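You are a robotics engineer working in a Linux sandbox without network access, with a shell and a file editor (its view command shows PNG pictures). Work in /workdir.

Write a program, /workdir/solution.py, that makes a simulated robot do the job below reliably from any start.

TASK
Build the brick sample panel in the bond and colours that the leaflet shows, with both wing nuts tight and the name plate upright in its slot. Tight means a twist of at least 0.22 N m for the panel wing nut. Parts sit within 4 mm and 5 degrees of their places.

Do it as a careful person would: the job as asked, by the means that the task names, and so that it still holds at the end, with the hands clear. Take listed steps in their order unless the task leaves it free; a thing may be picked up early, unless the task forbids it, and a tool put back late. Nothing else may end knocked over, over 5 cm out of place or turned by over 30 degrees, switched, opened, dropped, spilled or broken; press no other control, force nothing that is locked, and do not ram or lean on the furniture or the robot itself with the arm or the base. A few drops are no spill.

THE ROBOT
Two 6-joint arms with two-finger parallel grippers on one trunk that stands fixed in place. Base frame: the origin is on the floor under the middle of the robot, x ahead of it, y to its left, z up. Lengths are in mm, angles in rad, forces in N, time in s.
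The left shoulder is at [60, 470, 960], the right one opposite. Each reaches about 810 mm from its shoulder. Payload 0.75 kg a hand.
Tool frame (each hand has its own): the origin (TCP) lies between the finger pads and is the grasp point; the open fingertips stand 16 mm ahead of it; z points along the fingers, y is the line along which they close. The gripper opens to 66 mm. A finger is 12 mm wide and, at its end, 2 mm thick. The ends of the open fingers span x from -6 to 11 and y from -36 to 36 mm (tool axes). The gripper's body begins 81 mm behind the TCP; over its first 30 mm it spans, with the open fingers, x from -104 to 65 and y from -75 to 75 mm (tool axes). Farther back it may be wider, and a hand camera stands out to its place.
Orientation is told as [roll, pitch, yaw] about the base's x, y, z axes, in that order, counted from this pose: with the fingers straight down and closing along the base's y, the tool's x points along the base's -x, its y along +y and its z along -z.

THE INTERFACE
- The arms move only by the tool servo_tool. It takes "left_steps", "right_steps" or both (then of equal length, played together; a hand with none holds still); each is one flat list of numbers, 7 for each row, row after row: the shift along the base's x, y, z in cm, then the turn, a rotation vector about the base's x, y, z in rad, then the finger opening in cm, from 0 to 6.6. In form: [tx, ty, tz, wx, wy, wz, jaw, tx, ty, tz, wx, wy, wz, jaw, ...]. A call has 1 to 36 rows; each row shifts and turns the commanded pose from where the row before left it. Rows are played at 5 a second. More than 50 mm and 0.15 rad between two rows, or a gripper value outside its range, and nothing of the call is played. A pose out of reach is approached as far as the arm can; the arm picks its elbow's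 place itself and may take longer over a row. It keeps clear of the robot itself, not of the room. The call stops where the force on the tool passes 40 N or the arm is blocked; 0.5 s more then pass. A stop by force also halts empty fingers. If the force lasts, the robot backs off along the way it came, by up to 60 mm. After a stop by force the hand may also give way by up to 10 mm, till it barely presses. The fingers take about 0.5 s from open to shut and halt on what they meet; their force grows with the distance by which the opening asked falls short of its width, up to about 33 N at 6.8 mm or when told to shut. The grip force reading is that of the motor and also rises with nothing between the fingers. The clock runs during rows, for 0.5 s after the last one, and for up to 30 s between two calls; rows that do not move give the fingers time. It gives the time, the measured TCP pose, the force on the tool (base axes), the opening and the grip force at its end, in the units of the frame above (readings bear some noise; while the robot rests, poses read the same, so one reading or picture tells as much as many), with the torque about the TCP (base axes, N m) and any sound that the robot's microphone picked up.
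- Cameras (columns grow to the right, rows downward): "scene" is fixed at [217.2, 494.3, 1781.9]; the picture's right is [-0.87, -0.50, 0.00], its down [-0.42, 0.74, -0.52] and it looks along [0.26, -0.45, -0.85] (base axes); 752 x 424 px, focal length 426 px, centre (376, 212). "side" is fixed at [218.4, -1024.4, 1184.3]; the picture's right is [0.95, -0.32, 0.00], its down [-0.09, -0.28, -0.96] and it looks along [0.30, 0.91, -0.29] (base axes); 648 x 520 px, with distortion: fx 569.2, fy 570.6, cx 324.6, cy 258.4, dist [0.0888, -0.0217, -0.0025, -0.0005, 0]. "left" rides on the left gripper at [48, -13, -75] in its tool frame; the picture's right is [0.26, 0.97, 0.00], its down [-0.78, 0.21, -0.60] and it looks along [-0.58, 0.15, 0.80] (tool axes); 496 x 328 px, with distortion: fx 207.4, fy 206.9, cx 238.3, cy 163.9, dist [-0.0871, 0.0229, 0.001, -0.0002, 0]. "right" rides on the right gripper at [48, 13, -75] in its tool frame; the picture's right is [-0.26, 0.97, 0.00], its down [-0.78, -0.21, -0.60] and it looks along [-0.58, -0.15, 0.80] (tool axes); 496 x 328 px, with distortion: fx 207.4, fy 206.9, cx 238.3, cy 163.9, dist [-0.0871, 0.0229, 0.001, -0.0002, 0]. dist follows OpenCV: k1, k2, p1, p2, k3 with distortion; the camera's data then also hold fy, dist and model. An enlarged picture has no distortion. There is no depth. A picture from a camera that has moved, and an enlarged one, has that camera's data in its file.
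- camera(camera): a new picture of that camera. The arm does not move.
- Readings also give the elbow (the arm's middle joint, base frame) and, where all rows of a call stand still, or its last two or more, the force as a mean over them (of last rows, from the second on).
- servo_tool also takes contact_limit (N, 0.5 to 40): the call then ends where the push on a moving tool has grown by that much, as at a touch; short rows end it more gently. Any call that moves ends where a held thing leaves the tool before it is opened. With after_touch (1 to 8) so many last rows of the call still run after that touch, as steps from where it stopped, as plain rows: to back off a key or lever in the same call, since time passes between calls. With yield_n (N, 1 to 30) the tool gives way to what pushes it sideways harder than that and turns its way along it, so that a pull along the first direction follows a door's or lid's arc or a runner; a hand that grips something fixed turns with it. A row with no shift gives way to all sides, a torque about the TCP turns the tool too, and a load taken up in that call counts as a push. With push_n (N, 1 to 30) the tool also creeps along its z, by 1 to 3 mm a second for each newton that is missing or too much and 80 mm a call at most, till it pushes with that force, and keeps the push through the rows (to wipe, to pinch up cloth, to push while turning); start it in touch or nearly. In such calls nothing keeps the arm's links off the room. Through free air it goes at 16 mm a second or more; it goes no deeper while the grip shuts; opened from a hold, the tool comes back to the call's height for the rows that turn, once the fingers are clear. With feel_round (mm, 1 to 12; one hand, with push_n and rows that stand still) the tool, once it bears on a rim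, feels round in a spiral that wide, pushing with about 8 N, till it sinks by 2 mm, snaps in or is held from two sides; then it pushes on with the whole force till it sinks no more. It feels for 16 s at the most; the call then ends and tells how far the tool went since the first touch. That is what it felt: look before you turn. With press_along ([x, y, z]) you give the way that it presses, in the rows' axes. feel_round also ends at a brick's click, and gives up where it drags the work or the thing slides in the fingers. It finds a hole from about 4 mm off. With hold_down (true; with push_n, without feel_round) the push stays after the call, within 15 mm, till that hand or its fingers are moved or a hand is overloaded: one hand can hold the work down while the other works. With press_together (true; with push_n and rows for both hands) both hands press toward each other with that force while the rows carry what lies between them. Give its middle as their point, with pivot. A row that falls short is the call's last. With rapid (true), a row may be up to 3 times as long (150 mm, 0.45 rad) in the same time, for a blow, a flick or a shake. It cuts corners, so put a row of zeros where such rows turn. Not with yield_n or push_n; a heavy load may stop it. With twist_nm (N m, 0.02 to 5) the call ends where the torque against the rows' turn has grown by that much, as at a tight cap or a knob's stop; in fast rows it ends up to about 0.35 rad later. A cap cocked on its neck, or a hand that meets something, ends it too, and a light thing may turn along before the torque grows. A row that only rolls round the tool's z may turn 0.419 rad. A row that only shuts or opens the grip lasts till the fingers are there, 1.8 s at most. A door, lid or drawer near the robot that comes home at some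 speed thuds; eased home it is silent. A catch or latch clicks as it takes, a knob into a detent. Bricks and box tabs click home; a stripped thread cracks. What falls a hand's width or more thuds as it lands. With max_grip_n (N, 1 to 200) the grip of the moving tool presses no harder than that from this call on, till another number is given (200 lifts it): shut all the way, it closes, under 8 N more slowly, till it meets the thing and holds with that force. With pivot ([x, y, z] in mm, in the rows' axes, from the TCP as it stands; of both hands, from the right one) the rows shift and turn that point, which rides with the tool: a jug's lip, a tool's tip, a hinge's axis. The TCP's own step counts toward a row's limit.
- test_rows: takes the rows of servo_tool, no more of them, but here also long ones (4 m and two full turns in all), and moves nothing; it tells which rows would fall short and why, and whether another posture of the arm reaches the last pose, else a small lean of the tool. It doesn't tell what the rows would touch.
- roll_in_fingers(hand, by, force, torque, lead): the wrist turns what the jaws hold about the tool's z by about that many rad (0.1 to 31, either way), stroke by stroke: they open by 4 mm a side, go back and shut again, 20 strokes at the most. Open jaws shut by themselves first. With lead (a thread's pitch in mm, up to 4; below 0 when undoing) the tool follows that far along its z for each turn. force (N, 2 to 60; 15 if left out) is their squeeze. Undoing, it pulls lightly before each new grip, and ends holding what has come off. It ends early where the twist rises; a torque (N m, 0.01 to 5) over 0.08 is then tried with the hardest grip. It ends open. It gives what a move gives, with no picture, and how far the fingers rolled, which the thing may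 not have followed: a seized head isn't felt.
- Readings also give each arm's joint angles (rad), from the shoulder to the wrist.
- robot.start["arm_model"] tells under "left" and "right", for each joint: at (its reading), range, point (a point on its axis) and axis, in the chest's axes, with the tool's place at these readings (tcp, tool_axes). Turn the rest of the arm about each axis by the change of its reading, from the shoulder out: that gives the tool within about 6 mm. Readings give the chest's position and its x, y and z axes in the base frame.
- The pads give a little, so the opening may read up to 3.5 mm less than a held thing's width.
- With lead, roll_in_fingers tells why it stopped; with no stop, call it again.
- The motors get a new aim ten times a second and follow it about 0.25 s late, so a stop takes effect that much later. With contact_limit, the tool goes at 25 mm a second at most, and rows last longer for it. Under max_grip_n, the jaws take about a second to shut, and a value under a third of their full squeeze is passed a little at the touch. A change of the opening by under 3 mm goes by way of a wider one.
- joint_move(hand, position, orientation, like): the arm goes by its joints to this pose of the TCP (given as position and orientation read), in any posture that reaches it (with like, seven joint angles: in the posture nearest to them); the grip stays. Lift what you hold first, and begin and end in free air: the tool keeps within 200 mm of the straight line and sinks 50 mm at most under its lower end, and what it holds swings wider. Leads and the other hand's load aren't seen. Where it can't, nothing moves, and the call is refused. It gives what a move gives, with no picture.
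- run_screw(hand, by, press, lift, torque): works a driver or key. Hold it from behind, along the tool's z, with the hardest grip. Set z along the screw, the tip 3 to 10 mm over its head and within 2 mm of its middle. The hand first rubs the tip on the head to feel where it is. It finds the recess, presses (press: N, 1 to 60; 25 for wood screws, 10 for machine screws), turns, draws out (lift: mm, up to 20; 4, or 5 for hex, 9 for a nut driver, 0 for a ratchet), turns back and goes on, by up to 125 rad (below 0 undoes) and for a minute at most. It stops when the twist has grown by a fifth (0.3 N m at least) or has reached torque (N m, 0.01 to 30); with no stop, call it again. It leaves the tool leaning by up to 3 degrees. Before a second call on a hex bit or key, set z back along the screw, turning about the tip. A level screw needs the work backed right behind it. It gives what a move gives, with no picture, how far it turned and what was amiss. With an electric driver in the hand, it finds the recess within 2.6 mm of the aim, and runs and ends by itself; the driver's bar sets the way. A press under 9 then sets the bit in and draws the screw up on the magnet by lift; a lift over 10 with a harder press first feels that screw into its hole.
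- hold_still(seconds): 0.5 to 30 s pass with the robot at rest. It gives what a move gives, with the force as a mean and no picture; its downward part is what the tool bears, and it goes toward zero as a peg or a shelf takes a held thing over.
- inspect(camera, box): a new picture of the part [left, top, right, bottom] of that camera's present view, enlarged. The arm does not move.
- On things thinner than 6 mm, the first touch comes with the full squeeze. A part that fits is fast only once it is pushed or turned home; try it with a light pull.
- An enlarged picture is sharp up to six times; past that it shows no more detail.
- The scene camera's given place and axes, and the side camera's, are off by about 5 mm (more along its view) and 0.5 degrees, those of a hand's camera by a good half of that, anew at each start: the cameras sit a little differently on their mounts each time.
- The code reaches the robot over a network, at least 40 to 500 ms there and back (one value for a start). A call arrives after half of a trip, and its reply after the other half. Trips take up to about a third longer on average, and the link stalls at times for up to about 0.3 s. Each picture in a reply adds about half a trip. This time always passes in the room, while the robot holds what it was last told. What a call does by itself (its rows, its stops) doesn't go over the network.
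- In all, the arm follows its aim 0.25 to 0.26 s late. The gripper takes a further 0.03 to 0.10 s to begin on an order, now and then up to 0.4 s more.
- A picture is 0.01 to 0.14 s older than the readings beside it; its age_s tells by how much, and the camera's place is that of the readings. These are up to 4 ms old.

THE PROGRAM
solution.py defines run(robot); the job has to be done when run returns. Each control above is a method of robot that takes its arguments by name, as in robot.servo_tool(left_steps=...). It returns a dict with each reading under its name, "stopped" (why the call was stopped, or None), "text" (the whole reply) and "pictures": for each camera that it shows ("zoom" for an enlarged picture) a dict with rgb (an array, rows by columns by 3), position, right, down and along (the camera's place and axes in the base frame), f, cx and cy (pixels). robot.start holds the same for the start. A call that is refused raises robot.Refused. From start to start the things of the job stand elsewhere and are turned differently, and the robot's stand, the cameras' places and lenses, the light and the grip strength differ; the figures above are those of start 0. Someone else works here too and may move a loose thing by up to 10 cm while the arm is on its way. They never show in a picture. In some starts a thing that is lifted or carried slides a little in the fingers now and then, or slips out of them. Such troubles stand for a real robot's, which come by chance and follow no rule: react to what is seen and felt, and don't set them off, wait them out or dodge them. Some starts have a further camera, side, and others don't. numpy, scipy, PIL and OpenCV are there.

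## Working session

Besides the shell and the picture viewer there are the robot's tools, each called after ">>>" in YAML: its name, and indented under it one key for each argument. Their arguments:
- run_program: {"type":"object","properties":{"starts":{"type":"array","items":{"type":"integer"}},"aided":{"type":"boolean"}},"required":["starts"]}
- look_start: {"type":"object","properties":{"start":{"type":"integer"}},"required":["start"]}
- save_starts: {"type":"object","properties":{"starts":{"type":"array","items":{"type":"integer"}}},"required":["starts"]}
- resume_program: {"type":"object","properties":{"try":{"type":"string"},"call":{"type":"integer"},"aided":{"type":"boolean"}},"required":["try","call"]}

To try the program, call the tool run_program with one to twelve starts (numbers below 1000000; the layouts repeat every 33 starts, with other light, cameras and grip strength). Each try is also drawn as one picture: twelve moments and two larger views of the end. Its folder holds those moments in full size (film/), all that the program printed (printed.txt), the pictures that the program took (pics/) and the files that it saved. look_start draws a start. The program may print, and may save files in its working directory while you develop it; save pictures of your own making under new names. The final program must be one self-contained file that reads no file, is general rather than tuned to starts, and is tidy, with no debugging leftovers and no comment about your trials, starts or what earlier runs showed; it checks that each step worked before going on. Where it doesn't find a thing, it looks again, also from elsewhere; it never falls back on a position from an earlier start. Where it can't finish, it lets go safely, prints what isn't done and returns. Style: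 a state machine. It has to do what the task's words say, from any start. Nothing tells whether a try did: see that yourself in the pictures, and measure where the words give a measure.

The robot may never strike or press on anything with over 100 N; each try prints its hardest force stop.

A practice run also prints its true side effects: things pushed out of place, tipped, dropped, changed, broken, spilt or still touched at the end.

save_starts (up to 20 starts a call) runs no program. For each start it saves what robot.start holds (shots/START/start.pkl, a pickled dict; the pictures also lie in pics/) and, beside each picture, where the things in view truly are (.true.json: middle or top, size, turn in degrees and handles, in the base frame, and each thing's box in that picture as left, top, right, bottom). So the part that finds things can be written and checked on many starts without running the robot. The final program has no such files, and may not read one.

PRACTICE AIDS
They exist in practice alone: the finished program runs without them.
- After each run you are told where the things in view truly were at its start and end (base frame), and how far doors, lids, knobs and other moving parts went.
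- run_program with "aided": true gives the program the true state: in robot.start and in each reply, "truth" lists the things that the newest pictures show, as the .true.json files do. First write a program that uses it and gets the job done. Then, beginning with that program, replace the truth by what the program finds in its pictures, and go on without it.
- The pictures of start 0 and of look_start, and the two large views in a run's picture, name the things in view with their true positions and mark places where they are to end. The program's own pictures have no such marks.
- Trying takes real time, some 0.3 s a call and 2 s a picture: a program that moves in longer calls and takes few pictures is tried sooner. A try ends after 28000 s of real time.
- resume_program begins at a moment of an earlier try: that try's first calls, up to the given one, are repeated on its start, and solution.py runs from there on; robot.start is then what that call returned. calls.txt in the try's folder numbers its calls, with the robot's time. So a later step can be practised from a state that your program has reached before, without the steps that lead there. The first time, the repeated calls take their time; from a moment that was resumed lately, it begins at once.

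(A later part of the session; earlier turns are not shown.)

```bash
cd /workdir; cat src/40_world* src/50_hand*
```

```text
# What is known about the room
class Trouble(Exception):
    """A step did not work out."""

class Body:
    """A thing or a camera at an uncertain pose in its parent's frame, or in the base frame if it has no parent."""
    def __init__(self,world,kind,offset,doubt=None,parent=None):
        self.world,self.kind,self.offset,self.parent=world,kind,offset,parent
        self.slot=None if doubt is None else world.reserve(doubt); self.match=None
    @property
    def shape(self): return shape_of(self.kind)
    @property
    def local(self):
        if self.slot is None: return self.offset
        error=self.world.mean[self.slot]; return self.offset@frame(rotation(error[3:]),error[:3])
    @property
    def pose(self): return self.local if self.parent is None else self.parent.pose@self.local
    def jacobian(self):
        J=np.zeros((6,len(self.world.mean))) if self.parent is None else self.parent.jacobian()
        if self.slot is not None: J[:,self.slot]=adjoint(self.pose)
        return J
    def put(self,pose,doubt,parent=None):
        """Takes the thing to be at this pose in the base frame, and to ride with parent from now on."""
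        self.parent,self.offset=parent,pose if parent is None else inverse(parent.pose)@pose
        self.world.forget(self.slot,0,doubt)
    def loosen(self,doubt): self.world.forget(self.slot,1,doubt)

def doubt_of(shift,turn):
    """Standard deviations along and about a body's own axes, given in mm and degrees."""
    return np.r_[np.broadcast_to(shift,3),np.broadcast_to(turn,3)*DEG]
def lying(shift,turn,pose=np.eye(4)):
    """The doubt of a thing that rests on the table."""
    R=np.abs(pose[:3,:3].T@rz(yaw_of(pose))); return doubt_of(R@(shift,shift,0.15),R@(0.1,0.03,turn))

class World:
    """The robot's last readings and a Kalman filter over the errors of the arms, the cameras and the things."""
    def __init__(self,robot):
        self.robot,self.readings,self.thuds=robot,robot.start,0
        self.mean,self.cov,self.things=np.zeros(0),np.zeros((0,0)),[]
        self.lenses={name:View(picture) for name,picture in robot.start['pictures'].items()}
        self.add('platform',np.eye(4),None); self.table,self.base=self.add('table',place(645,0,TABLE_Z),None),None
        self.hands={name:Hand(self,name) for name in SIDE}
        self.cameras={name:self.hands[name].camera if name in SIDE else Body(self,'camera',lens.told,doubt_of((5,5,8),0.5)) for name,lens in self.lenses.items()}
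    def call(self,control,**arguments):
        reply=getattr(self.robot,control)(**arguments)
        if 'left_position' in reply: self.readings=reply
        self.thuds+='thud' in reply['text']
        dbg.called(self,control,arguments,reply)
        return reply
    def reserve(self,doubt):
        slot=slice(len(self.mean),len(self.mean)+len(doubt))
        self.mean,self.cov=np.pad(self.mean,(0,len(doubt))),np.pad(self.cov,(0,len(doubt)))
        self.forget(slot,0,doubt)
        return slot
    def forget(self,slot,keep,doubt):
        self.mean[slot]*=keep; self.cov[slot]*=keep; self.cov[:,slot]*=keep; self.cov[slot,slot]+=np.diag(np.square(doubt))
    def add(self,kind,pose,doubt,parent=None):
        self.things.append(Body(self,kind,pose,doubt,parent)); return self.things[-1]
    def add_seen(self,kind,pose,name,view):
        """Adds a thing that was found on the table in a picture; its place errs as that camera's does."""
        thing=self.add(kind,pose,lying(2,min(8,120/shape_of(kind).high[1]),pose)); camera=self.cameras[name]
        response=Pieces(view,camera.pose,[(thing.shape,pose)],[0]).response(); free=np.kron(np.eye(2),pose[:3,:3].T)[:,[0,1,5]]
        carry=np.eye(len(self.mean)); carry[thing.slot]+=free@np.linalg.lstsq(response@adjoint(pose)@free,response@camera.jacobian(),rcond=1e-4)[0]
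        self.cov=carry@self.cov@carry.T
        return thing
    def bodies(self): return self.things+[part for hand in self.hands.values() for part in hand.parts()]
    def scene(self): return [(body.shape,body.pose) for body in self.bodies()]
    def picture(self,name,at=None,span=None):
        """A camera's picture; given a point and a span in mm, it is enlarged to about that much around the point."""
        lens,eye=self.lenses[name],self.cameras[name].pose
        zoom=1 if at is None else min(6,lens.size[1]*norm(at-eye[:3,3])/lens.f[1]/span)
        if zoom<1.2: return View(self.call('camera',camera=name)['pictures'][name])
        half=lens.size/zoom/2; middle=np.clip(lens.project(eye,at),half,lens.size-half)
        return View(self.call('inspect',camera=name,box=[int(v) for v in np.r_[middle-half,middle+half]])['pictures']['zoom'])
    def mosaic(self,corners,grain):
        """The scene camera's view of the space within these corners, pieced together from enlarged pictures, at grain mm a pixel."""
        lens,eye=self.lenses['scene'],self.cameras['scene'].pose; pixels=lens.project(eye,corners)
        low,high=np.clip([pixels.min(0),pixels.max(0)],0,lens.size).astype(int)
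        zoom=np.clip(norm(np.mean(corners,0)-eye[:3,3])/lens.f[1]/grain,1,6); tile=(lens.size/zoom).astype(int)
        whole=View(dict(self.robot.start['pictures']['scene'],dist=None,rgb=np.zeros((*((high-low)*zoom).astype(int)[::-1],3)),
            f=lens.f[0]*zoom,fy=lens.f[0]*zoom,cx=(lens.centre[0]+0.5-low[0])*zoom,cy=(lens.centre[1]+0.5-low[1])*zoom))
        for corner in itertools.product(*(range(a,b,size-4) for a,b,size in zip(low,high,tile))):
            corner=np.clip(np.array(corner)-2,0,lens.size-tile)
            part=View(self.call('inspect',camera='scene',box=[int(v) for v in np.r_[corner,corner+tile]])['pictures']['zoom'])
            scale=whole.f/part.f; warp=np.column_stack([np.diag(scale),whole.centre-scale*part.centre])
            cv2.warpAffine(part.rgb,warp,whole.size.tolist(),whole.rgb,cv2.INTER_LINEAR,cv2.BORDER_TRANSPARENT)
        return whole
    def look(self,name,at=None,span=None):
        view=self.picture(name,at,span); self.learn(name,view); return view
    def learn(self,name,view,only=None,least_quality=0.25):
        """Corrects the filter by a picture and notes in each thing's match how well it lies on the picture's edges."""
        camera,bodies=self.cameras[name],self.bodies()
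        for hand in self.hands.values(): hand.drift()
        for thing in self.things:
            if thing.slot is not None: thing.loosen(doubt_of(0.05,0.01))
        wanted=[i for i,body in enumerate(bodies) if (body in only if only else not body.kind.startswith('finger') or body.parent.free())]
        start,root=self.mean.copy(),np.linalg.cholesky(self.cov+1e-13*np.eye(len(self.mean))); x=np.zeros(len(start))
        quality,information=0.,None
        for widths in (None,[2,1.5,1.2,1,0.8],[1.2,0.9,0.7,0.7]):
            pieces=Pieces(view,camera.pose,self.scene(),wanted)
            if len(pieces)<6: break
            response,J,eye=pieces.response(),np.zeros((len(pieces),len(x))),camera.jacobian()
            for i in set(pieces.owner): J[pieces.owner==i]=response[pieces.owner==i]@((bodies[i].jacobian()-eye)@root)
            if widths is None:
                spread=np.percentile(norm(J),90); at,merit=pieces.steps(int(np.clip(2.5*spread+3,6,50)),8)
                main=np.linalg.svd(J,full_matrices=False)[2][:18]
                step=fit(J@main.T,at,merit,pieces.weight,np.zeros(len(main)),[2.5,2.5,2,2,1.6,1.3,1],20 if spread>2.5 else 4)[0]@main
            else:
                at,merit=pieces.steps(6,3); step,information=fit(J,at,merit,pieces.weight,-x,widths)
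            x=x+step; self.mean=start+root@x; match=matches(at,merit,J@step); quality=np.average(match,weights=pieces.weight)
        for thing in self.things: thing.match=None
        if information is None or quality<least_quality: self.mean=start
        else:
            self.cov=root@np.linalg.solve(information,root.T); self.cov=(self.cov+self.cov.T)/2
            for i in set(pieces.owner):
                own=pieces.owner==i
                if own.sum()>=6: bodies[i].match=np.average(match[own],weights=pieces.weight[own])
        dbg.learnt(self,name,view,start,quality,len(pieces),norm(x))
        return quality
    def locate(self,thing,poses,doubt,views):
        """Takes a thing to be near that pose which the pictures, given by their cameras' names, bear out best; the first is its own."""
        number,scene,scores=self.things.index(thing),self.scene(),[]
        for pose in poses:
            scene[number]=thing.shape,pose
            scores.append(sum(agreement(view,self.cameras[name].pose,scene,number,doubt)[0] for name,view in views.items()))
        if max(scores)>scores[0]+1.5: thing.put(poses[np.argmax(scores)],doubt,thing.parent); dbg.say('RELOCATED',np.argmax(scores),np.array(scores))
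        else: thing.loosen(doubt)
        seen=[]
        for name,view in views.items(): self.learn(name,view); seen.append(thing.match or 0)
        thing.match=max(seen); dbg.say('located',thing.kind,np.array(seen)*10)
    def obstacles(self,ignore,berth=0.):
        """The planes of the solids of all things but these; the parts that are built in count as larger by the berth."""
        def planes(thing): return thing.shape.bounds@inverse(thing.pose)-[0,0,0,berth*(thing.parent is self.base and thing is not self.table)]
        return np.vstack([planes(thing) for thing in self.things if thing not in ignore]).astype(np.float32)
# An arm with its gripper
ARM_DOUBT=DEG*np.r_[1.1,0.7,0.9,2.5,1.6,3.5,0.03,0.08,0.3,0.4,0.4,0.25,0.25,0.25]
POSTURE_DOUBT=DEG*np.array([0.07,0.09,0.11,0.2,0.2,0.25])
OPEN,SHOULDER_LIFTS=66.,11.9
DROOP=np.array([0,0.0029,0.0011,0.01,0.008,0.008])
SAG=np.array([0,0.006,0.005,0.025,0.012,0.02])
STICKING=np.array([0.0021,0.002,0.0015,0.0025,0.004,0.002])
STICKING_PER_NM=np.array([0,0.0018,0.0013,0.005,0.002,0])
JOINT_MARGIN=np.array([0,0.03,0.09,0.1,0.1,0.1])
LEVERS,TURN_COSTS=np.array([700,700,500,250,280,200]),np.array([600,600,450,270,270,250])
LIMBS=np.vstack([np.linspace([1,0,0],[0,1,0],5)[2:],np.linspace([0,1,0],[0,0,1],9)[1:]])
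def room_between(balls,others):
    """The least distance between two sets of balls."""
    squares=(balls[:,:3]**2).sum(1)[:,None]+(others[:,:3]**2).sum(1)-2*balls[:,:3]@others[:,:3].T
    return (np.sqrt(np.abs(squares))-balls[:,3:]-others[:,3]).min()

class Hand:
    """Moves are given as true tool poses; the joints' errors and their friction are allowed for here."""
    def __init__(self,world,name):
        self.world,self.name,self.side=world,name,SIDE[name]
        self.stand=Body(world,'stand',np.eye(4),doubt_of(1,0.08)); self.stand.offset=frame(p=shoulder(self.side))
        self.slot=world.reserve(np.r_[ARM_DOUBT,POSTURE_DOUBT])
        self.camera=Body(world,'camera',camera_mount(self.side),doubt_of(2.7,0.28),self)
        self.fingers=[Body(world,'finger '+sign,np.eye(4),None,self) for sign in '-+']; self.body=Body(world,'gripper',np.eye(4),None,self)
        self.load,self.jaw,self.aim,self.seen_at=0.,OPEN,self.q,self.q
        self.lag=np.tile([0.,1.,1.,1.],(6,1)); self.lag_cov=np.tile(np.diag([0.002,0.2,0.3,0.2])**2,(6,1,1)); self.known=None
    def reading(self,key): return self.world.readings[self.name+'_'+key]
    @property
    def q(self): return np.delete(np.array(self.reading('joint angles'),float),2)
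    @property
    def wrist(self): return 1 if self.reading('joint angles')[5]>0 else -1
    @property
    def gap(self): return self.reading('finger_gap')
    @property
    def held(self): return next((thing for thing in self.world.things if thing.parent is self),None)
    def free(self): return self.held is None and abs(self.gap-self.jaw)<1
    def error_terms(self,q):
        """The joints' errors are offsets, give under load, play and a part that changes with the posture."""
        torque=gravity(self.side,q,self.load)
        return np.hstack([np.eye(6),np.diag(torque-[0,7.5,3.8,0,0,0])[:,1:],np.diag(np.tanh(torque/0.05))[:,3:],np.eye(6)])
    def pose_at(self,q):
        return self.stand.pose@shifted(chain(self.side,q+self.error_terms(q)@self.world.mean[self.slot])[0],-shoulder(self.side))
    @property
    def pose(self):
        key=(self.world.readings['time'],self.load,self.world.mean[self.stand.slot.start:self.slot.stop].tobytes())
        if self.known is None or self.known[0]!=key: self.known=key,self.pose_at(self.q)
        return self.known[1]
    def jacobian(self):
        terms=self.error_terms(self.q); _,directions,points=chain(self.side,self.q+terms@self.world.mean[self.slot])
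        J=self.stand.jacobian(); J[:,self.slot]=np.hstack([np.cross(points,directions),directions]).T@terms
        return J
    def drift(self):
        """Lets the part of the errors that changes with the posture fade after a move."""
        moved=np.abs(self.q-self.seen_at).max(); keep=np.exp(-moved/0.3); self.seen_at=self.q
        self.world.forget(slice(self.slot.stop-6,self.slot.stop),keep,np.sqrt(POSTURE_DOUBT**2*(1-keep**2)+(0.04*DEG)**2*(moved>0)))
    def parts(self):
        for finger,k in zip(self.fingers,(-1,1)): finger.offset=frame(p=k*self.gap/2*EY)
        points=chain(self.side,self.q)[2]
        limbs=[Body(self.world,'limb',frame(axes(b-a,np.cross(b-a,EZ)+1e-6*EY),a)) for a,b in (points[1:3],points[2:4])]
        return self.fingers+[self.body]+limbs
    def joints_for(self,T):
        """The joint readings at which the tool is truly at T, or None if it cannot get there."""
        nominal=shifted(inverse(self.stand.pose)@T,shoulder(self.side)); exact=joint_angles(self.side,nominal,self.wrist)
        if np.isnan(exact).any(): return None
        q=exact-self.error_terms(exact)@self.world.mean[self.slot]; q=exact-self.error_terms(q)@self.world.mean[self.slot]
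        return q if self.allows(q) else None
    def allows(self,q,margin=0): return (q>JOINT_LOW[self.wrist]+margin).all() and (q<JOINT_HIGH[self.wrist]-margin).all()
    def filling(self,gap=None,bare=False):
        """A function from the joint readings to balls (x, y, z, radius) that fill the arm and, unless bare, what it holds."""
        held=None if bare else self.held; gap=self.gap if held is not None else self.jaw if gap is None else gap
        own=[self.body.shape.balls]+[finger.shape.balls+[0,k*gap/2,0,0] for finger,k in zip(self.fingers,(-1,1))]
        if held is not None: own.append(np.column_stack([apply(held.local,held.shape.balls[:,:3]),held.shape.balls[:,3]]))
        own=np.vstack(own); radii=np.r_[own[:,3],np.full(len(LIMBS),35)]; errors=self.error_terms(self.q)@self.world.mean[self.slot]
        def balls(q):
            T,_,points=chain(self.side,q+errors)
            return np.column_stack([np.vstack([apply(T,own[:,:3]),LIMBS@points[1:4]]),radii]).astype(np.float32)
        return balls
    def clearance(self,gap=None,ignore=(),alone=False,berth=0.):
        """A function from the joint readings to the room around the arm; alone leaves out the other arm and what is held."""
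        planes,balls=self.world.obstacles([self.held,*ignore],berth),self.filling(gap,alone); other=self.other.filling()(self.other.q)
        normals,offsets=planes[:,:,:3].transpose(1,0,2).reshape(-1,3),planes[:,:,3].T.reshape(-1,1)
        def room(q):
            own=balls(q); outside=(normals@own[:,:3].T+offsets).reshape(MOST_PLANES,-1,len(own)).max(0)
            return min((outside-own[:,3]).min(),np.inf if alone else room_between(own,other))
        return room
    def room_at(self,poses,gap,ignore=(),margin=1.,berth=0.):
        """The least room around the bare arm at these tool poses; -inf if one is not well within reach."""
        qs=[]
        for T in poses:
            q=self.joints_for(T)
            if q is None or not self.allows(q,margin*JOINT_MARGIN) or qs and np.abs(q-qs[-1]).max()>2: return -np.inf
            qs.append(q)
        return min(map(self.clearance(gap,ignore,True,berth),qs))
    @property
    def other(self): return self.world.hands['right' if self.side>0 else 'left']
    def lag_terms(self,q):
        """What makes a joint trail its aim: an offset, the arm's weight, the load and the friction."""
        own,loaded=gravity(self.side,q,0),gravity(self.side,q,self.load)
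        return np.column_stack([np.ones(6),-DROOP*own,-SAG*(loaded-own),STICKING+STICKING_PER_NM*np.abs(loaded)])
    def friction(self,q):
        """How far each joint's aim must lead it: a part that holds the weight and a part for the direction."""
        terms=self.lag_terms(q)*self.lag; return terms[:,:3].sum(1),terms[:,3]
    def liftable(self,qs):
        """Far out with a heavy load the shoulder holds but does not lift; the other joints make up for a little of that."""
        last=self.q
        for q in qs:
            if 0<last[1]-q[1]<0.08 and gravity(self.side,last,self.load)[1]>SHOULDER_LIFTS:
                wanted,q=chain(self.side,q)[0]@self.held.local,np.r_[q[0],last[1],q[2:]]
                for _ in range(3):
                    T,directions,points=chain(self.side,q); T=T@self.held.local
                    J=np.hstack([np.cross(directions,T[:3,3]-points),120*directions]).T*[1,0,1,1,1,1]
                    q=q+np.linalg.lstsq(J,difference(T,wanted)*np.repeat([1,120],3),rcond=None)[0]
                q[2]=max(q[2],JOINT_LOW[1][2])
            last=q
            yield q
    def aims(self,qs):
        """The aims that take the joints through these readings against their friction, and the joints' last directions."""
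        aims,last,direction=[],self.q,None
        for q in qs:
            hold,stick=self.friction(q)
            if direction is None: direction=np.clip((self.aim-last-hold)/stick,-0.5,0.5)
            moving=np.abs(q-last)>0.0012; direction=np.where(moving,np.sign(q-last),direction)
            if not aims: aims.append(last+hold+0.8*direction*stick)
            last=np.where(moving,q,last); aims.append(last+hold+direction*stick)
        return aims,direction
    def rows(self,aims,jaws):
        rows,A=[],chain(self.side,self.aim)[0]
        for aim,jaw in zip(aims,jaws):
            B=chain(self.side,aim)[0]; d=difference(A,B); count=int(max(1,np.ceil(norm(d[:3])/49.5),np.ceil(norm(d[3:])/0.149))); A=B
            rows+=[[float(v) for v in np.r_[d[:3]/10/count,d[3:]/count,np.clip(jaw,0,OPEN)/10]]]*count
        return rows
    def send(self,aims,jaws,**options):
        """Plays aims; returns why the robot stopped or fell short, or None."""
        rows=self.rows(aims,jaws); self.aim,self.jaw=aims[-1],jaws[-1]
        for first in range(0,len(rows),36):
            reply=self.world.call('servo_tool',**{self.name+'_steps':sum(rows[first:first+36],[])},**options)
            why=reply['stopped'] or next((key for key in reply if 'out of reach' in key),None)
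            if why:
                self.take_over(); self.other.take_over()
                return why
        return None
    def play(self,qs,jaw=None,touch=False,landing=False,**options):
        """Takes the joints through these readings; unless the tool is to touch something, the result teaches the friction."""
        start=self.q; aims,direction=self.aims(qs if landing else list(self.liftable(qs))); jaws=np.broadcast_to(self.jaw if jaw is None else jaw,len(qs))
        why=self.send(aims,np.r_[self.jaw if np.ndim(jaw) else jaws[0],jaws],**options)
        dbg.played(self,start,qs,direction,touch,why)
        if why and 'force' in why and not touch: raise Trouble(f'the {self.name} hand has met something')
        if not why and not touch: self.learn_friction(start,direction)
        return why
    def learn_friction(self,start,direction):
        terms=self.lag_terms(self.q); terms[:,3]*=direction; miss=self.aim-self.q-(terms*self.lag).sum(1)
        self.lag_cov+=np.diag([0.0004+0.001*min(1,np.abs(self.q-start).max()),0.005,0.01,0.01])**2
        for j in np.nonzero(np.abs(direction)==1)[0]:
            if abs(self.q[j]-start[j])>0.001 or miss[j]*direction[j]>0:
                P=self.lag_cov[j]; gain=P@terms[j]/(terms[j]@P@terms[j]+0.002**2)
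                self.lag[j]+=gain*np.clip(miss[j],-0.012,0.012); self.lag_cov[j]=P-np.outer(gain,terms[j]@P)
    def path(self,poses,step=30,turn=0.12):
        """Joint readings along straight lines through these poses."""
        qs,A=[self.q],self.pose
        for B in poses:
            for T in between(A,B,step,turn):
                q=self.joints_for(T)
                if q is None or np.abs(q-qs[-1]).max()>1.5: raise Trouble(f'the {self.name} hand cannot reach a pose')
                qs+=list(np.linspace(qs[-1],q,int(np.abs(q-qs[-1]).max()/0.2)+2)[1:])
            A=B
        return qs[1:]
    def move(self,*poses,step=30,turn=0.12,**options): return self.play(self.path(poses,step,turn),**options)
    def sweep(self,corners,step):
        """Rows along straight lines in joint space, with a soft start and end."""
        marks=[0.]
        for a,b in zip(corners,corners[1:]):
            shift,turn=2*norm(difference(chain(self.side,0.75*a+0.25*b)[0],chain(self.side,0.25*a+0.75*b)[0]).reshape(2,3))
            marks.append(marks[-1]+max(np.abs(b-a).max()/0.17,shift/step,turn/0.135,1e-3))
        t=np.cumsum(np.r_[0.5,np.ones(int(marks[-1])),0.5]); t*=marks[-1]/t[-1]
        return list(np.column_stack([np.interp(t,marks,angles) for angles in np.array(corners).T]))
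    def waypoints(self,start,goal):
        """Postures beside both ends, and then along the direct way with the tool raised, drawn back or moved toward its home."""
        for q,x,y,z,size in itertools.product((start,goal),(-1,0),(-1,0,1),(0,1),(45,120)):
            if x or y or z: yield self.joints_for(shifted(self.pose_at(q),size*np.array([x,y,z])))
        random=np.random.default_rng(1)
        while True:
            T=self.pose_at(start+(goal-start)*np.clip(random.uniform(-0.4,1.4),0,1)); size=25+330*random.random()**2
            shift=random.uniform([-0.9,-0.6,-0.2],[0.3,0.6,1])*size+random.choice([0,0,random.random()])*(home(self)-T)[:3,3]
            yield self.joints_for(shifted(T,shift) if random.random()<0.85 else back(T,size))
    def route(self,goal,gap=None,ignore=()):
        """The corners of a short clear way to these joint readings, or None. Near its ends it may be as tight as they are."""
        room=self.clearance(gap,ignore); ends=[(chain(self.side,q)[0][:3,3],room(q)) for q in (self.q,goal)]
        def spare(q):
            here=chain(self.side,q)[0][:3,3]
            return room(q)-min(22,*(tight-2+0.15*math.dist(here,tip) for tip,tight in ends))
        def clear(a,b):
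            length,unseen=np.abs(b-a)@LEVERS,[(0.,1.)]
            for low,high in unseen:
                if (high-low)*length>10:
                    middle=(low+high)/2; left=spare(a+(b-a)*middle); sure=(left+2)/length
                    if left<0: return False
                    unseen+=[(low,middle-sure),(middle+sure,high)]
            return True
        if clear(self.q,goal): return [self.q,goal]
        nodes,checked,waypoints=[self.q,goal],{(0,1):False},self.waypoints(self.q,goal)
        for count in (60,200):
            nodes+=[q for q in itertools.islice(waypoints,count) if q is not None and spare(q)>0]
            costs=cdist(nodes*TURN_COSTS[None],nodes*TURN_COSTS[None])+60
            for leg in (leg for leg in checked if not checked[leg]): costs[leg]=costs[leg[::-1]]=0
            for _ in range(5*count):
                before,way=dijkstra(costs,indices=1,return_predecessors=True)[1],[0]
                if before[0]<0: break
                while way[-1]!=1: way.append(before[way[-1]])
                for leg in zip(way,way[1:]):
                    if leg not in checked: checked[leg]=clear(nodes[leg[0]],nodes[leg[1]])
                    if not checked[leg]:
                        costs[leg]=costs[leg[::-1]]=0; break
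                else: return [nodes[number] for number in way]
        return None
    def travel(self,T,jaw=None,step=45,ignore=()):
        """Goes to a pose by a clear way; if there is none, the other hand, unless it holds something, goes home first."""
        goal=self.joints_for(T)
        if goal is None: raise Trouble(f'the {self.name} hand cannot reach a pose')
        corners=self.route(goal,jaw,ignore)
        if corners is None and self.other.held is None and not at_home(self.other):
            self.other.follow(self.other.route(self.other.joints_for(home(self.other))),None,step); corners=self.route(goal,jaw,ignore)
        self.follow(corners,jaw,step)
    def follow(self,corners,jaw,step):
        if corners is None: raise Trouble(f'the {self.name} hand finds no clear way')
        why=self.play(self.sweep(corners,step),jaw)
        if why: raise Trouble(why)
        if self.load>0.1: self.come_to_rest()
        elif norm(self.pose[:3,3]-self.pose_at(corners[-1])[:3,3])>9: dbg.say('RESYNC',self.name); self.take_over(); self.play(corners[-1:])
    def come_to_rest(self):
        for _ in range(5):
            before=self.pose[:3,3]; self.world.call('hold_still',seconds=0.5)
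            if norm(self.pose[:3,3]-before)<1: return
    def settle(self,target,points=((0,0,0),),tolerance=1.,tries=4):
        """Corrects the tool till these points of its frame lie within tolerance of where the target pose has them."""
        for _ in range(tries):
            if (np.abs(apply(self.pose,points)-apply(target,points))<=tolerance).all(): return True
            self.move(target)
        return (np.abs(apply(self.pose,points)-apply(target,points))<=tolerance).all()
    def grip(self,jaw,rows=1,**options): return self.send([self.aim]*rows,[jaw]*rows,**options)
    def take_over(self):
        """Makes the robot's commanded pose known, by a joint move to the aims that hold the tool where it is."""
        self.aim=self.q+self.friction(self.q)[0]; T=chain(self.side,self.aim)[0]; angles=Rotation.from_matrix(T[:3,:3]@DOWN).as_euler('xyz')
        try: self.world.call('joint_move',hand=self.name,position=T[:3,3].tolist(),orientation=angles.tolist(),like=np.insert(self.aim,2,0).tolist())
        except self.world.robot.Refused: self.aim=self.q
```

```bash
cd /workdir; cat src/60_moves* src/62_survey* src/65_handling* src/68_step*
```

```text
# Poses and looks that the skills share
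def pointing(azimuth,lean,roll=0.):
    """The tool's axes when it leans from straight down toward an azimuth; without roll it closes level, its camera below."""
    return rz(azimuth)@ry(-lean)@DOWN@rz(roll)
def tool_with(R,local,point):
    """The tool pose with axes R that has this point of the tool's frame at a point of the base frame."""
    return frame(R,point-R@np.array(local,float))
def back(T,distance): return T@frame(p=-distance*EZ)
FINGERTIP=np.array([(TIP_X0+TIP_X1)/2,0,TIP_Z])
def shows(hand,T,points):
    """How badly a shut hand at tool pose T sees these points: the share that is hidden or near the picture's rim."""
    lens,eye=hand.world.lenses[hand.name],T@hand.camera.local
    around=(np.reshape(points,(-1,1,3))+np.vstack([10*np.eye(3),-10*np.eye(3)])).reshape(-1,3); rays=around-eye[:3,3]
    scene=[(finger.shape,T) for finger in hand.fingers]+[(body.shape,body.pose) for body in hand.world.things]
    hidden=cast(scene,eye[:3,3],rays)[0]<1-40/norm(rays)
    return np.mean(hidden|~lens.inside(lens.project(eye,around),20))
def viewpoint(hand,points,wish,keep_off):
    """A clear tool pose with the camera near the place wish and with a free view of these points."""
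    random,options,rated,room=np.random.default_rng(2),[],[],hand.clearance(0)
    for _ in range(600):
        eye=wish+random.normal(0,random.uniform(5,60),3); sight=unit(np.reshape(points,(-1,3)).mean(0)-eye)
        R=pointing(np.arctan2(sight[1],sight[0])+random.normal(0,0.5),np.arccos(-sight[2])+random.normal(0,0.5),random.normal(0,0.5)+random.choice([0,1.57,-1.57]))
        T=tool_with(R,hand.camera.local[:3,3],eye)
        q=hand.joints_for(T) if (R@hand.camera.local[:3,2])@sight>0.8 else None
        if q is not None: options.append((norm(eye-wish)/50+0.5*np.abs(q-hand.q).max()+2*max(0,0.35-q[4]),len(options),T,q))
    for cost,_,T,q in sorted(options):
        if rated and cost>min(rated)[0]: break
        cost+=6*shows(hand,T,points)
        if (not rated or cost<min(rated)[0]) and room(q)>25 and not in_the_way(hand,keep_off,q): rated.append((cost,len(rated),T))
    if not rated: raise Trouble(f'the {hand.name} hand finds no place to look from')
    return min(rated)[2]
def azimuth_to(hand,point):
    d=point-shoulder(hand.side); return np.arctan2(d[1],d[0])
def middle_of(thing): return apply(thing.pose,thing.shape.middle)
def home(hand): return frame(pointing(-0.5*hand.side,0.3,-hand.side*np.pi/2+0.5*hand.side),[330,350*hand.side,1030])
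def parked(hand):
    """A pose in which the arm hides none of the table from the scene camera."""
    return frame(pointing(-0.8*hand.side,1.,0.6*hand.side),[185,170*hand.side,1035])
def at_home(hand): return norm(hand.pose[:3,3]-home(hand)[:3,3])<20
def in_the_way(hand,postures,q=None):
    own=hand.filling()(hand.q if q is None else q)
    return any(room_between(own,balls)<30 for balls in postures)
def room_needed(hand,poses,bare=False): return [hand.filling(None,bare)(q) for q in map(hand.joints_for,poses) if q is not None]
def make_room(hand,poses):
    """Sends the other hand home if it is near these poses."""
    if in_the_way(hand.other,room_needed(hand,poses)): hand.other.travel(home(hand.other))
def watch(hand,points,wish,keep_off):
    """Brings a hand's camera near the place wish, with a free view of these points, unless it is as good as there."""
    if norm(hand.camera.pose[:3,3]-wish)>100 or hand.jaw or shows(hand,hand.pose,points)>0.15 or in_the_way(hand,keep_off):
        hand.travel(viewpoint(hand,points,wish,keep_off),0)
# Finding the things of the job, at the start and whenever one is not where it was
STOCK=collections.Counter(('base','leaflet','plate','nut','nut')+('rail',)*len(COURSES)+sum(COURSES,()))
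LOOKOUTS=(('left',480,300),('left',660,300),('right',560,-100),('right',500,-420),('right',620,-380),('left',560,100))
def missing(world): return STOCK-collections.Counter(thing.kind for thing in world.things)
def family(kind): return kind.split()[0]
def hue_due(kind): return dict(base='grey',leaflet='grey',rail='grey',plate='yellow',nut='yellow').get(family(kind),kind.split()[-1])
def resting_poses(kind,fallen):
    """The poses in which a thing may rest on the table, as at the base frame's origin."""
    high=shape_of(kind).high; most=0.6 if kind in ('base','leaflet') else np.pi/2
    rests=[np.eye(4)]*(kind!='plate')+[frame(ry(np.pi/2),high[0]*EZ)]*(fallen and family(kind) in ('full','half','plate'))
    return [place(0,0,TABLE_Z,yaw)@rest for rest in rests for yaw in np.linspace(-most,most,int(2*most*high[1]/4.5)+1,endpoint=False)]
def within(thing,point,axes=slice(3)):
    at=apply(inverse(thing.pose),point); return ((at>thing.shape.low)&(at<thing.shape.high))[axes].all()
def has_room(world,shape,pose):
    """Whether a model in this pose would be on the table and hardly reach into the known things."""
    middle,spared=apply(pose,shape.middle),[thing for thing in world.things if thing.kind in ('table','holder')]
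    if not within(world.table,pose[:3,3],slice(2)): return False
    if not len(shape.balls): return True
    if any(within(thing,middle) for thing in world.things if thing not in spared): return False
    planes=world.obstacles(spared); outside=(planes[:,:,:3]@apply(pose,shape.balls[:,:3]).T+planes[:,:,3:]).max(1)
    return (shape.balls[:,3]-outside).max()<6
def spot(world,name,view,fallen):
    """Searches a picture for the things that are missing, the large ones first, and adds those that it shows."""
    eye=world.cameras[name].pose; grid=apply(world.table.pose,np.mgrid[-360:260:20,-600:601:20,0:1].reshape(3,-1).T)
    grid=grid[view.inside(view.project(eye,grid))&((grid-eye[:3,3])@eye[:3,2]>0),:2]; found=[]
    if len(grid)<20: return
    search=Search(view,eye,grid.min(0),grid.max(0))
    def rate(model,pose):
        scene=world.scene()+[(shape_of(model),pose)]
        hue=hue_of(view,eye,scene,len(scene)-1) if has_room(world,*scene[-1]) else None
        kind=next((kind for kind in missing(world) if family(kind)==family(model) and hue_due(kind)==hue),None)
        if kind is None: return 0,None,pose
        scene[-1]=shape_of(kind if ' ' in kind else model),pose
        score,match,pose=agreement(view,eye,scene,len(scene)-1,lying(2,120/shape_of(model).high[1],pose))
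        return score*(match>0.3),kind,pose
    for model in ('base','leaflet','rail','full buff','half buff','plate in holder','plate','nut'):
        def wanted(): return family(model) in map(family,missing(world))
        poses=resting_poses(model,fallen)
        rated=[rate(model,pose) for pose in search.candidates(shape_of(model),poses,80)] if wanted() and poses else []
        while wanted():
            rated=sorted((entry for entry in rated if entry[0]>2),key=lambda entry:-entry[0])
            if not rated: break
            score,kind,pose=rate(model,rated.pop(0)[2])
            if score<=2: continue
            if rated and score<0.9*rated[0][0]: rated.append((score,kind,pose)); continue
            score,kind,pose=max((rate(model,slid) for slid in slides(pose,min(100,0.6*shape_of(model).high[1]))),key=lambda entry:entry[0])
            if score>2: found+=take_in(world,kind,model,pose,name,view); dbg.say('found',kind,pose[:3,3],yaw_of(pose)/DEG,score)
    if found: world.learn(name,view,found)
def slides(pose,reach):
    """A pose, and others up to reach from it along the thing's length, where only its ends tell them apart."""
    return [pose@place(0,y,0) for y in sorted(np.arange(-(reach//6),reach//6+1)*6,key=abs)]
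def take_in(world,kind,model,pose,name,view):
    if model=='plate in holder':
        world.things=[thing for thing in world.things if thing.kind!='holder']
        holder=world.add_seen(model,pose,name,view); holder.kind='holder'
        return [holder,world.add(kind,frame(p=HOLDER_FLOOR*EZ),doubt_of((0.4,0.7,0.2),(0.1,2,0.4)),holder)]
    thing=world.add_seen(kind,pose,name,view)
    if kind=='base': world.base=thing; world.table.parent,world.table.offset=thing,np.eye(4)
    return [thing]
def loose(world,kinds):
    """The things of these kinds that are neither built in nor held."""
    holders=[thing for thing in world.things if thing.kind=='holder']
    return [thing for thing in world.things if thing.kind in kinds and thing is not world.base and (thing.parent is None or thing.parent in holders)]
def review(world,name,view,fallen):
    """Learns from a picture and searches it for the things that are missing or that it does not bear out."""
    least=0.25 if name=='scene' else 0.38
    if world.learn(name,view,least_quality=least)<least and name!='scene' and world.base is not None: return
    doubtful=[thing for thing in loose(world,STOCK) if thing.match is not None and thing.match<0.27]
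    hues=[hue_of(view,world.cameras[name].pose,world.scene(),world.things.index(thing)) for thing in doubtful]
    dbg.say('doubtful',*[(thing.kind,f'{thing.match:.2f}',hue) for thing,hue in zip(doubtful,hues)])
    world.things=[thing for thing in world.things if thing not in doubtful]
    if missing(world): spot(world,name,view,fallen)
    for thing,hue in zip(doubtful,hues):
        if hue in (None,hue_due(thing.kind)) and missing(world)[thing.kind]: world.things.append(thing)
def survey(world):
    """Looks over the table with the scene camera, and with the hands' cameras at the start and while something is missing."""
    first=world.base is None
    for name in ('right','left'): world.hands[name].travel(parked(world.hands[name]),0)
    review(world,'scene',world.mosaic(list(itertools.product((310,830),(-570,530),(TABLE_Z,TABLE_Z+60))),1.3),not first)
    for number,(name,x,y) in enumerate(LOOKOUTS):
        if first and number<4 or missing(world):
            hand=world.hands[name]; points=[[x+dx,y+dy,TABLE_Z+20] for dx in (-150,0,150) for dy in (-110,110)]
            hand.travel(viewpoint(hand,points,[min(x-130,420),0.9*y,1150],[]),0); review(world,name,world.picture(name),not first)
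    dbg.say('missing',dict(missing(world)))
    if world.base is None: raise Trouble("the panel's base is not found")
# Picking things up, putting them down and passing them on. A grip is the tool's pose in the thing's frame.
LIFT,BERTH=70.,11.
MASS={'full':0.42,'half':0.21,'rail':0.25,'plate':0.03,'nut':0.03}
def top_grip(height,depth,tilt,camera_side,along=0.):
    """A grip that closes across a thing from above, tilted along it."""
    return tool_with(rx(tilt)@rz(-camera_side*np.pi/2)@DOWN,FINGERTIP,np.array([0,along,height-depth]))
def closing_axis(grip): return int(np.argmax(np.abs(grip[:3,1])*[2,1,1]))
def width_in(thing,grip): return (thing.shape.high-thing.shape.low)[closing_axis(grip)]
def skew_of(grip): return np.arccos(min(1,abs(grip[closing_axis(grip),1])))
def pad_cover(thing,grip):
    """The least and the greatest y, in the tool's frame, of what lies of a thing between the pads."""
    grid=np.meshgrid(*(np.linspace(a,b,int((b-a)/1.5)+2) for a,b in zip(thing.shape.low,thing.shape.high)),sparse=True)
    x,y,z=(sum(row[axis]*grid[axis] for axis in range(3))+row[3] for row in inverse(grip)[:3])
    covered=y[(z<TIP_Z+2)&(np.abs(x-FINGERTIP[0])<7.4+0.17*(TIP_Z-z))]
    return (covered.min(),covered.max()) if len(covered) else (0.,0.)
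def jaw_for(thing,grip):
    if skew_of(grip)<4*DEG: return min(OPEN,width_in(thing,grip)+14)
    return min(OPEN,2*np.abs(pad_cover(thing,grip)).max()+8)
def pad_doubt(grip,shift,turn):
    """The doubt of a held thing that may have slid along the pads and turned on them by so much."""
    across=np.arange(3)==closing_axis(grip)
    return doubt_of(np.where(across,0.3,shift),np.where(across,turn,0.7))
def shut_on(hand,thing,grip):
    """Shuts the fingers on a thing, which rides with the hand from now on; the pads square it up as far as friction lets them."""
    hand.grip(0); dbg.state(hand,'shut')
    width,skew=width_in(thing,grip),skew_of(grip)
    if not 0.85*width-2<hand.gap<(width+20*np.sin(skew))/np.cos(skew)+2.5: raise Trouble(f'the {thing.kind} is not between the fingers')
    local=inverse(hand.pose)@thing.pose; normal=local[:3,closing_axis(grip)]*np.sign(local[1,closing_axis(grip)])
    turn=unit(np.cross(normal,EY))*np.arccos(min(1,normal[1])); poses=[]
    far_edge=apply(local,thing.shape.high*[1,0,1]+apply(grip,FINGERTIP)*EY)
    for part in np.linspace(1,0,1 if skew<4*DEG or width<5 else 2+int(skew/(8*DEG))):
        held=turned(local,rotation(part*turn),far_edge)
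        poses.append(shifted(held,-np.mean(pad_cover(thing,inverse(held)))*EY))
    thing.put(hand.pose@poses[0],pad_doubt(grip,1.2+10*skew,1.2),hand); hand.load=MASS[family(thing.kind)]
    return poses
def has_lost(hand): return hand.held is not None and hand.gap<0.4*width_in(hand.held,inverse(hand.held.local))
def let_go(hand,pose,doubt,parent=None):
    hand.held.put(pose,doubt,parent); hand.load=0.
def room_to_pick(hand,thing,pose,grip,lift=LIFT):
    T=pose@grip; return hand.room_at([T,back(T,30),back(T,60),shifted(T,lift*EZ)],jaw_for(thing,grip),[thing],berth=BERTH)
def rated_grips(hand,thing,pose,grips):
    """Those of the grips in which a thing can be picked up from a pose, with their costs; the best first."""
    rooms=[room_to_pick(hand,thing,pose,grip) for grip in grips]
    return sorted([(0.5*rank-min(room,2),grip) for rank,(room,grip) in enumerate(zip(rooms,grips)) if room>-4],key=lambda rated:rated[0])
def skew_grip(hand,thing):
    """For a thing that is too far or too hemmed in for a square grip: the least skew one that hooks its far top edge, or None."""
    high,mass=thing.shape.high,MASS[family(thing.kind)]; aside=min(high[1]-6,15/mass)
    def grip_of(v,camera_side):
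        tilt,tip,twist,along=v; R=rz(twist)@ry(-tip)@top_grip(0,0,tilt,camera_side)[:3,:3]
        grip=tool_with(R,FINGERTIP-(8+max(0,high[2]/8-10*tip))*EZ,high*[1,0,1]+along*EY)
        return grip@frame(p=np.mean(pad_cover(thing,grip))*EY)
    def cost(v,camera_side):
        grip=grip_of(v,camera_side); T=thing.pose@grip; beyond=norm(back(T,WRIST_TO_TCP)[:3,3]-shoulder(hand.side))-592
        room=hand.room_at([T,back(T,35)],jaw_for(thing,grip),[thing],0.3,BERTH) if beyond<8 else -np.inf
        return 0.1*np.arccos(abs(grip[0,1]))/DEG+0.05*mass*abs(v[3])+0.1*abs(v[0])+0.2*max(0,beyond)-np.clip(room,-30,4)
    limits=[(-1.1,1.1),(0,0.95),np.array([-1,1])*min(0.5,26/high[1]),(-aside,aside)]
    found=[(differential_evolution(cost,limits,(side,),maxiter=22,popsize=9,seed=1,polish=False),side) for side in (1,-1)]
    best,side=min(found,key=lambda result:result[0].fun); dbg.say('skew',best.x*[57,57,57,1],side,best.fun)
    return grip_of(best.x,side) if best.fun<8 else None
def pick(hand,thing,grip,way_out=()):
    """Picks a thing up; way_out holds shifts that first free it from where it sits."""
    world=hand.world
    def target(distance=0): return back(thing.pose@grip,distance)
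    make_room(hand,[target(),target(80)]); dbg.say('pick',thing.kind,hand.name,thing.pose[:3,3],'z',grip[:3,2],'skew',skew_of(grip)/DEG)
    hand.travel(target(60),jaw_for(thing,grip)); confirm(hand,thing); dbg.true(thing,'seen')
    hand.move(target(30),step=25); world.look(hand.name); hand.settle(target(30),tolerance=1.2)
    hand.move(target(),step=15); hand.settle(target(),tolerance=1.5,tries=1); dbg.say('miss',difference(target(),hand.pose)[:3])
    poses=shut_on(hand,thing,grip)
    if way_out: hand.move(*(shifted(hand.pose,shift) for shift in way_out),step=5,touch=True); dbg.state(hand,'out')
    for _ in range(3):
        why=hand.move(lifted(hand) if skew_of(grip)<25*DEG else back(hand.pose,60),step=20)
        if has_lost(hand): raise Trouble(f'the {thing.kind} has left the fingers')
        if not why: break
    else: raise Trouble(why)
    if len(poses)>1:
        views={hand.name:world.picture(hand.name),'scene':world.picture('scene',middle_of(thing),2*thing.shape.high[1]+80)}
        world.locate(thing,[hand.pose@pose for pose in poses],doubt_of((2,2,4),4),views); dbg.true(thing,'skew held'); dbg.say('skew',skew_of(inverse(thing.local))/DEG,thing.match)
def lifted(hand):
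    """The tool's pose straight above, or a little nearer where the arm would be stretched too far."""
    toward=unit((shoulder(hand.side)-hand.pose[:3,3])*[1,1,0])
    poses=[shifted(hand.pose,LIFT*EZ+nearer*toward) for nearer in range(0,30,3)]
    return next((T for T in poses if (q:=hand.joints_for(T)) is not None and hand.allows(q,JOINT_MARGIN/2)),poses[-1])
def confirm(hand,thing):
    """Makes sure, from the hand that hovers over it, that a thing still is where it was."""
    world=hand.world; view=world.picture(hand.name); reach=0 if thing.kind=='rail' else min(30,0.6*thing.shape.high[1])
    world.locate(thing,slides(thing.pose,reach),lying(1.5,0.7,thing.pose),{hand.name:view})
    hue=hue_of(view,hand.camera.pose,world.scene(),world.things.index(thing)); dbg.say('confirm',thing.match,hue)
    if thing.match>(0.15 if hue in (None,hue_due(thing.kind)) else 0.3): return
    world.look('scene',middle_of(thing),2*thing.shape.high[1]+80); dbg.say('second look',thing.match)
    if (thing.match or 0)<0.4:
        world.things.remove(thing)
        raise Trouble(f'the {thing.kind} is not where it was')
def is_free(planes,thing,pose,room):
    """Whether a thing in this pose would have so much room to the solids with these planes."""
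    balls=thing.shape.balls; outside=(planes[:,:,:3]@apply(pose,balls[:,:3]).T+planes[:,:,3:]).max(1)
    return (outside-balls[:,3]).min()>room
def free_spots(hand,thing):
    """Poses in which a thing would stand on the table clear of all others, those between the arms first."""
    world=hand.world; planes=world.obstacles([thing,world.table]); edge=apply(world.table.pose,world.table.shape.low)[0]
    spots=sorted(itertools.product(edge+np.arange(30,270,10),range(-400,381,20)),key=lambda spot:np.hypot(spot[0]-400,spot[1]))
    return (pose for pose in (place(x,y,TABLE_Z) for x,y in spots) if is_free(planes,thing,pose,14))
def can_put(hand,thing,grip,spot):
    return hand.room_at([spot@grip,back(spot@grip,50),shifted(spot@grip,40*EZ)],jaw_for(thing,grip),[thing],berth=BERTH)>-2
def put_down(hand,spot):
    world,thing=hand.world,hand.held
    def at(height): return shifted(spot,height*EZ)@inverse(thing.local)
    make_room(hand,[at(0),at(80)]); hand.travel(at(25)); thing.loosen(pad_doubt(inverse(thing.local),2,2))
    world.look(hand.name); world.look('scene',spot[:3,3],1.2*thing.shape.high[1]*2+100); dbg.true(thing,'to put')
    hand.settle(at(12),tolerance=1.5,tries=2); hand.move(at(2),at(-2.5),step=6,touch=True)
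    jaw=jaw_for(thing,inverse(thing.local)); let_go(hand,place(*thing.pose[:2,3],TABLE_Z,yaw_of(thing.pose)),lying(2,1))
    hand.grip(jaw); hand.move(back(hand.pose,50),step=20,touch=True); world.look(hand.name); dbg.true(thing,'put')
def set_aside(hand,suits):
    """Puts the held thing down on a free spot, if it can be on one that suits."""
    thing=hand.held; spots=[spot for spot in itertools.islice(free_spots(hand,thing),80) if can_put(hand,thing,inverse(thing.local),spot)]
    if not spots: raise Trouble(f'there is no place to put the {thing.kind} down')
    put_down(hand,next(filter(suits,spots),spots[0]))
def fetch(hand,things,grips,any_grips):
    """Gets one of the things into a hand in one of the grips. If none lies right for that, one is first set down where it does."""
    for _ in range(3):
        ways=[(*rated,thing) for thing in things for rated in rated_grips(hand,thing,thing.pose,grips)]
        if ways:
            _,grip,thing=min(ways,key=lambda way:way[0])
            pick(hand,thing,grip)
            return thing
        giver,thing,grip=way_to_bring(hand.world,things,any_grips); pick(giver,thing,grip)
        set_aside(giver,lambda spot:rated_grips(hand,thing,spot,grips))
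        if giver is not hand: giver.travel(home(giver))
    raise Trouble(f'no {things[0].kind} comes within reach of the {hand.name} hand')
def way_to_bring(world,things,any_grips):
    """A hand, one of the things and a grip with which it can be brought to a free spot between the arms."""
    pairs=sorted(itertools.product(world.hands.values(),things),key=lambda pair:norm(pair[1].pose[:3,3]-shoulder(pair[0].side)))
    for hand,thing in pairs:
        spots=list(itertools.islice(free_spots(hand,thing),3))
        for _,grip in rated_grips(hand,thing,thing.pose,any_grips(hand)):
            if any(can_put(hand,thing,grip,spot) for spot in spots): return hand,thing,grip
    for hand,thing in pairs[:2]:
        grip=skew_grip(hand,thing)
        if grip is not None: return hand,thing,grip
    raise Trouble(f'no {things[0].kind} can be reached')
def hand_over(giver,spot,grip):
    """The giver shows what it holds at the pose spot, and the other hand takes it in this grip."""
    world,taker,thing=giver.world,giver.other,giver.held; given=inverse(thing.local)
    def target(distance=0): return back(thing.pose@grip,distance)
    jaw=jaw_for(thing,grip)+12; taker.travel(back(spot@grip,110),jaw); giver.travel(spot@given); taker.move(target(70)); thing.loosen(pad_doubt(given,2,1.5))
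    world.look(giver.name); world.look(taker.name); world.look('scene',middle_of(thing),2*thing.shape.high[1]+60); dbg.true(thing,'shown')
    taker.move(target(35)); world.look(taker.name); taker.settle(target(35),tolerance=1.2)
    taker.move(target(),step=15); taker.settle(target(),tolerance=1.5,tries=2); dbg.say('miss',difference(target(),taker.pose)[:3]); world.look(giver.name)
    shut_on(taker,thing,grip); giver.load=0.; thing.loosen(doubt_of(0.5,1.2))
    giver.grip(jaw_for(thing,given)+5); giver.move(back(giver.pose,60),step=20); world.look(giver.name); world.look(taker.name); dbg.true(thing,'taken')
# What all steps of the job have in common
class Step:
    """A part is fetched, fitted and checked; one that does not sit right is mended."""
    def __init__(self,world,kind,name):
        self.world,self.kind,self.name=world,kind,name
        self.hand=self.part=None; self.mends=self.troubles=0; self.below=[]
    def stock(self):
        things=loose(self.world,[self.kind])
        if not things: raise Trouble(f'no {self.kind} is found')
        return things
    def look(self):
        """Looks at the part's place with the other hand's camera, enlarged, and with the own; the better match counts."""
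        self.world.look(self.hand.other.name,*self.focus()); match=self.part.match or 0
        self.world.look(self.hand.name); self.part.match=max(match,self.part.match or 0)
    def find(self,least_match=0.3):
        """Looks for the fitted part, if need be again from nearby; one that is not seen near its place is forgotten."""
        self.look()
        if self.part.match<least_match:
            middle=self.focus()[0]; watch(self.hand.other,middle,middle+[-190,-100*self.hand.side,120],[])
            self.part.loosen(doubt_of(4,(2,10,2))); self.look()
        if self.part.match<least_match: self.forget()
    def forget(self):
        self.world.things.remove(self.part)
        raise Trouble(f'{self.name} is not in its place')
    def misfit(self):
        """How far the middle of the part is from its place, and how far the part is turned."""
        seat=self.seat(); turn=difference(seat,self.part.pose)[3:]
        return middle_of(self.part)-apply(seat,self.part.shape.middle),turn
    def passable(self):
        """Whether the part is within the job's limits, though it did not pass the stricter check."""
        shift,turn=self.misfit()
        return norm(shift)<4.5 and norm(turn)<5.5*DEG
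    def mend(self): """Without a remedy of its own, a step is only checked again."""
```

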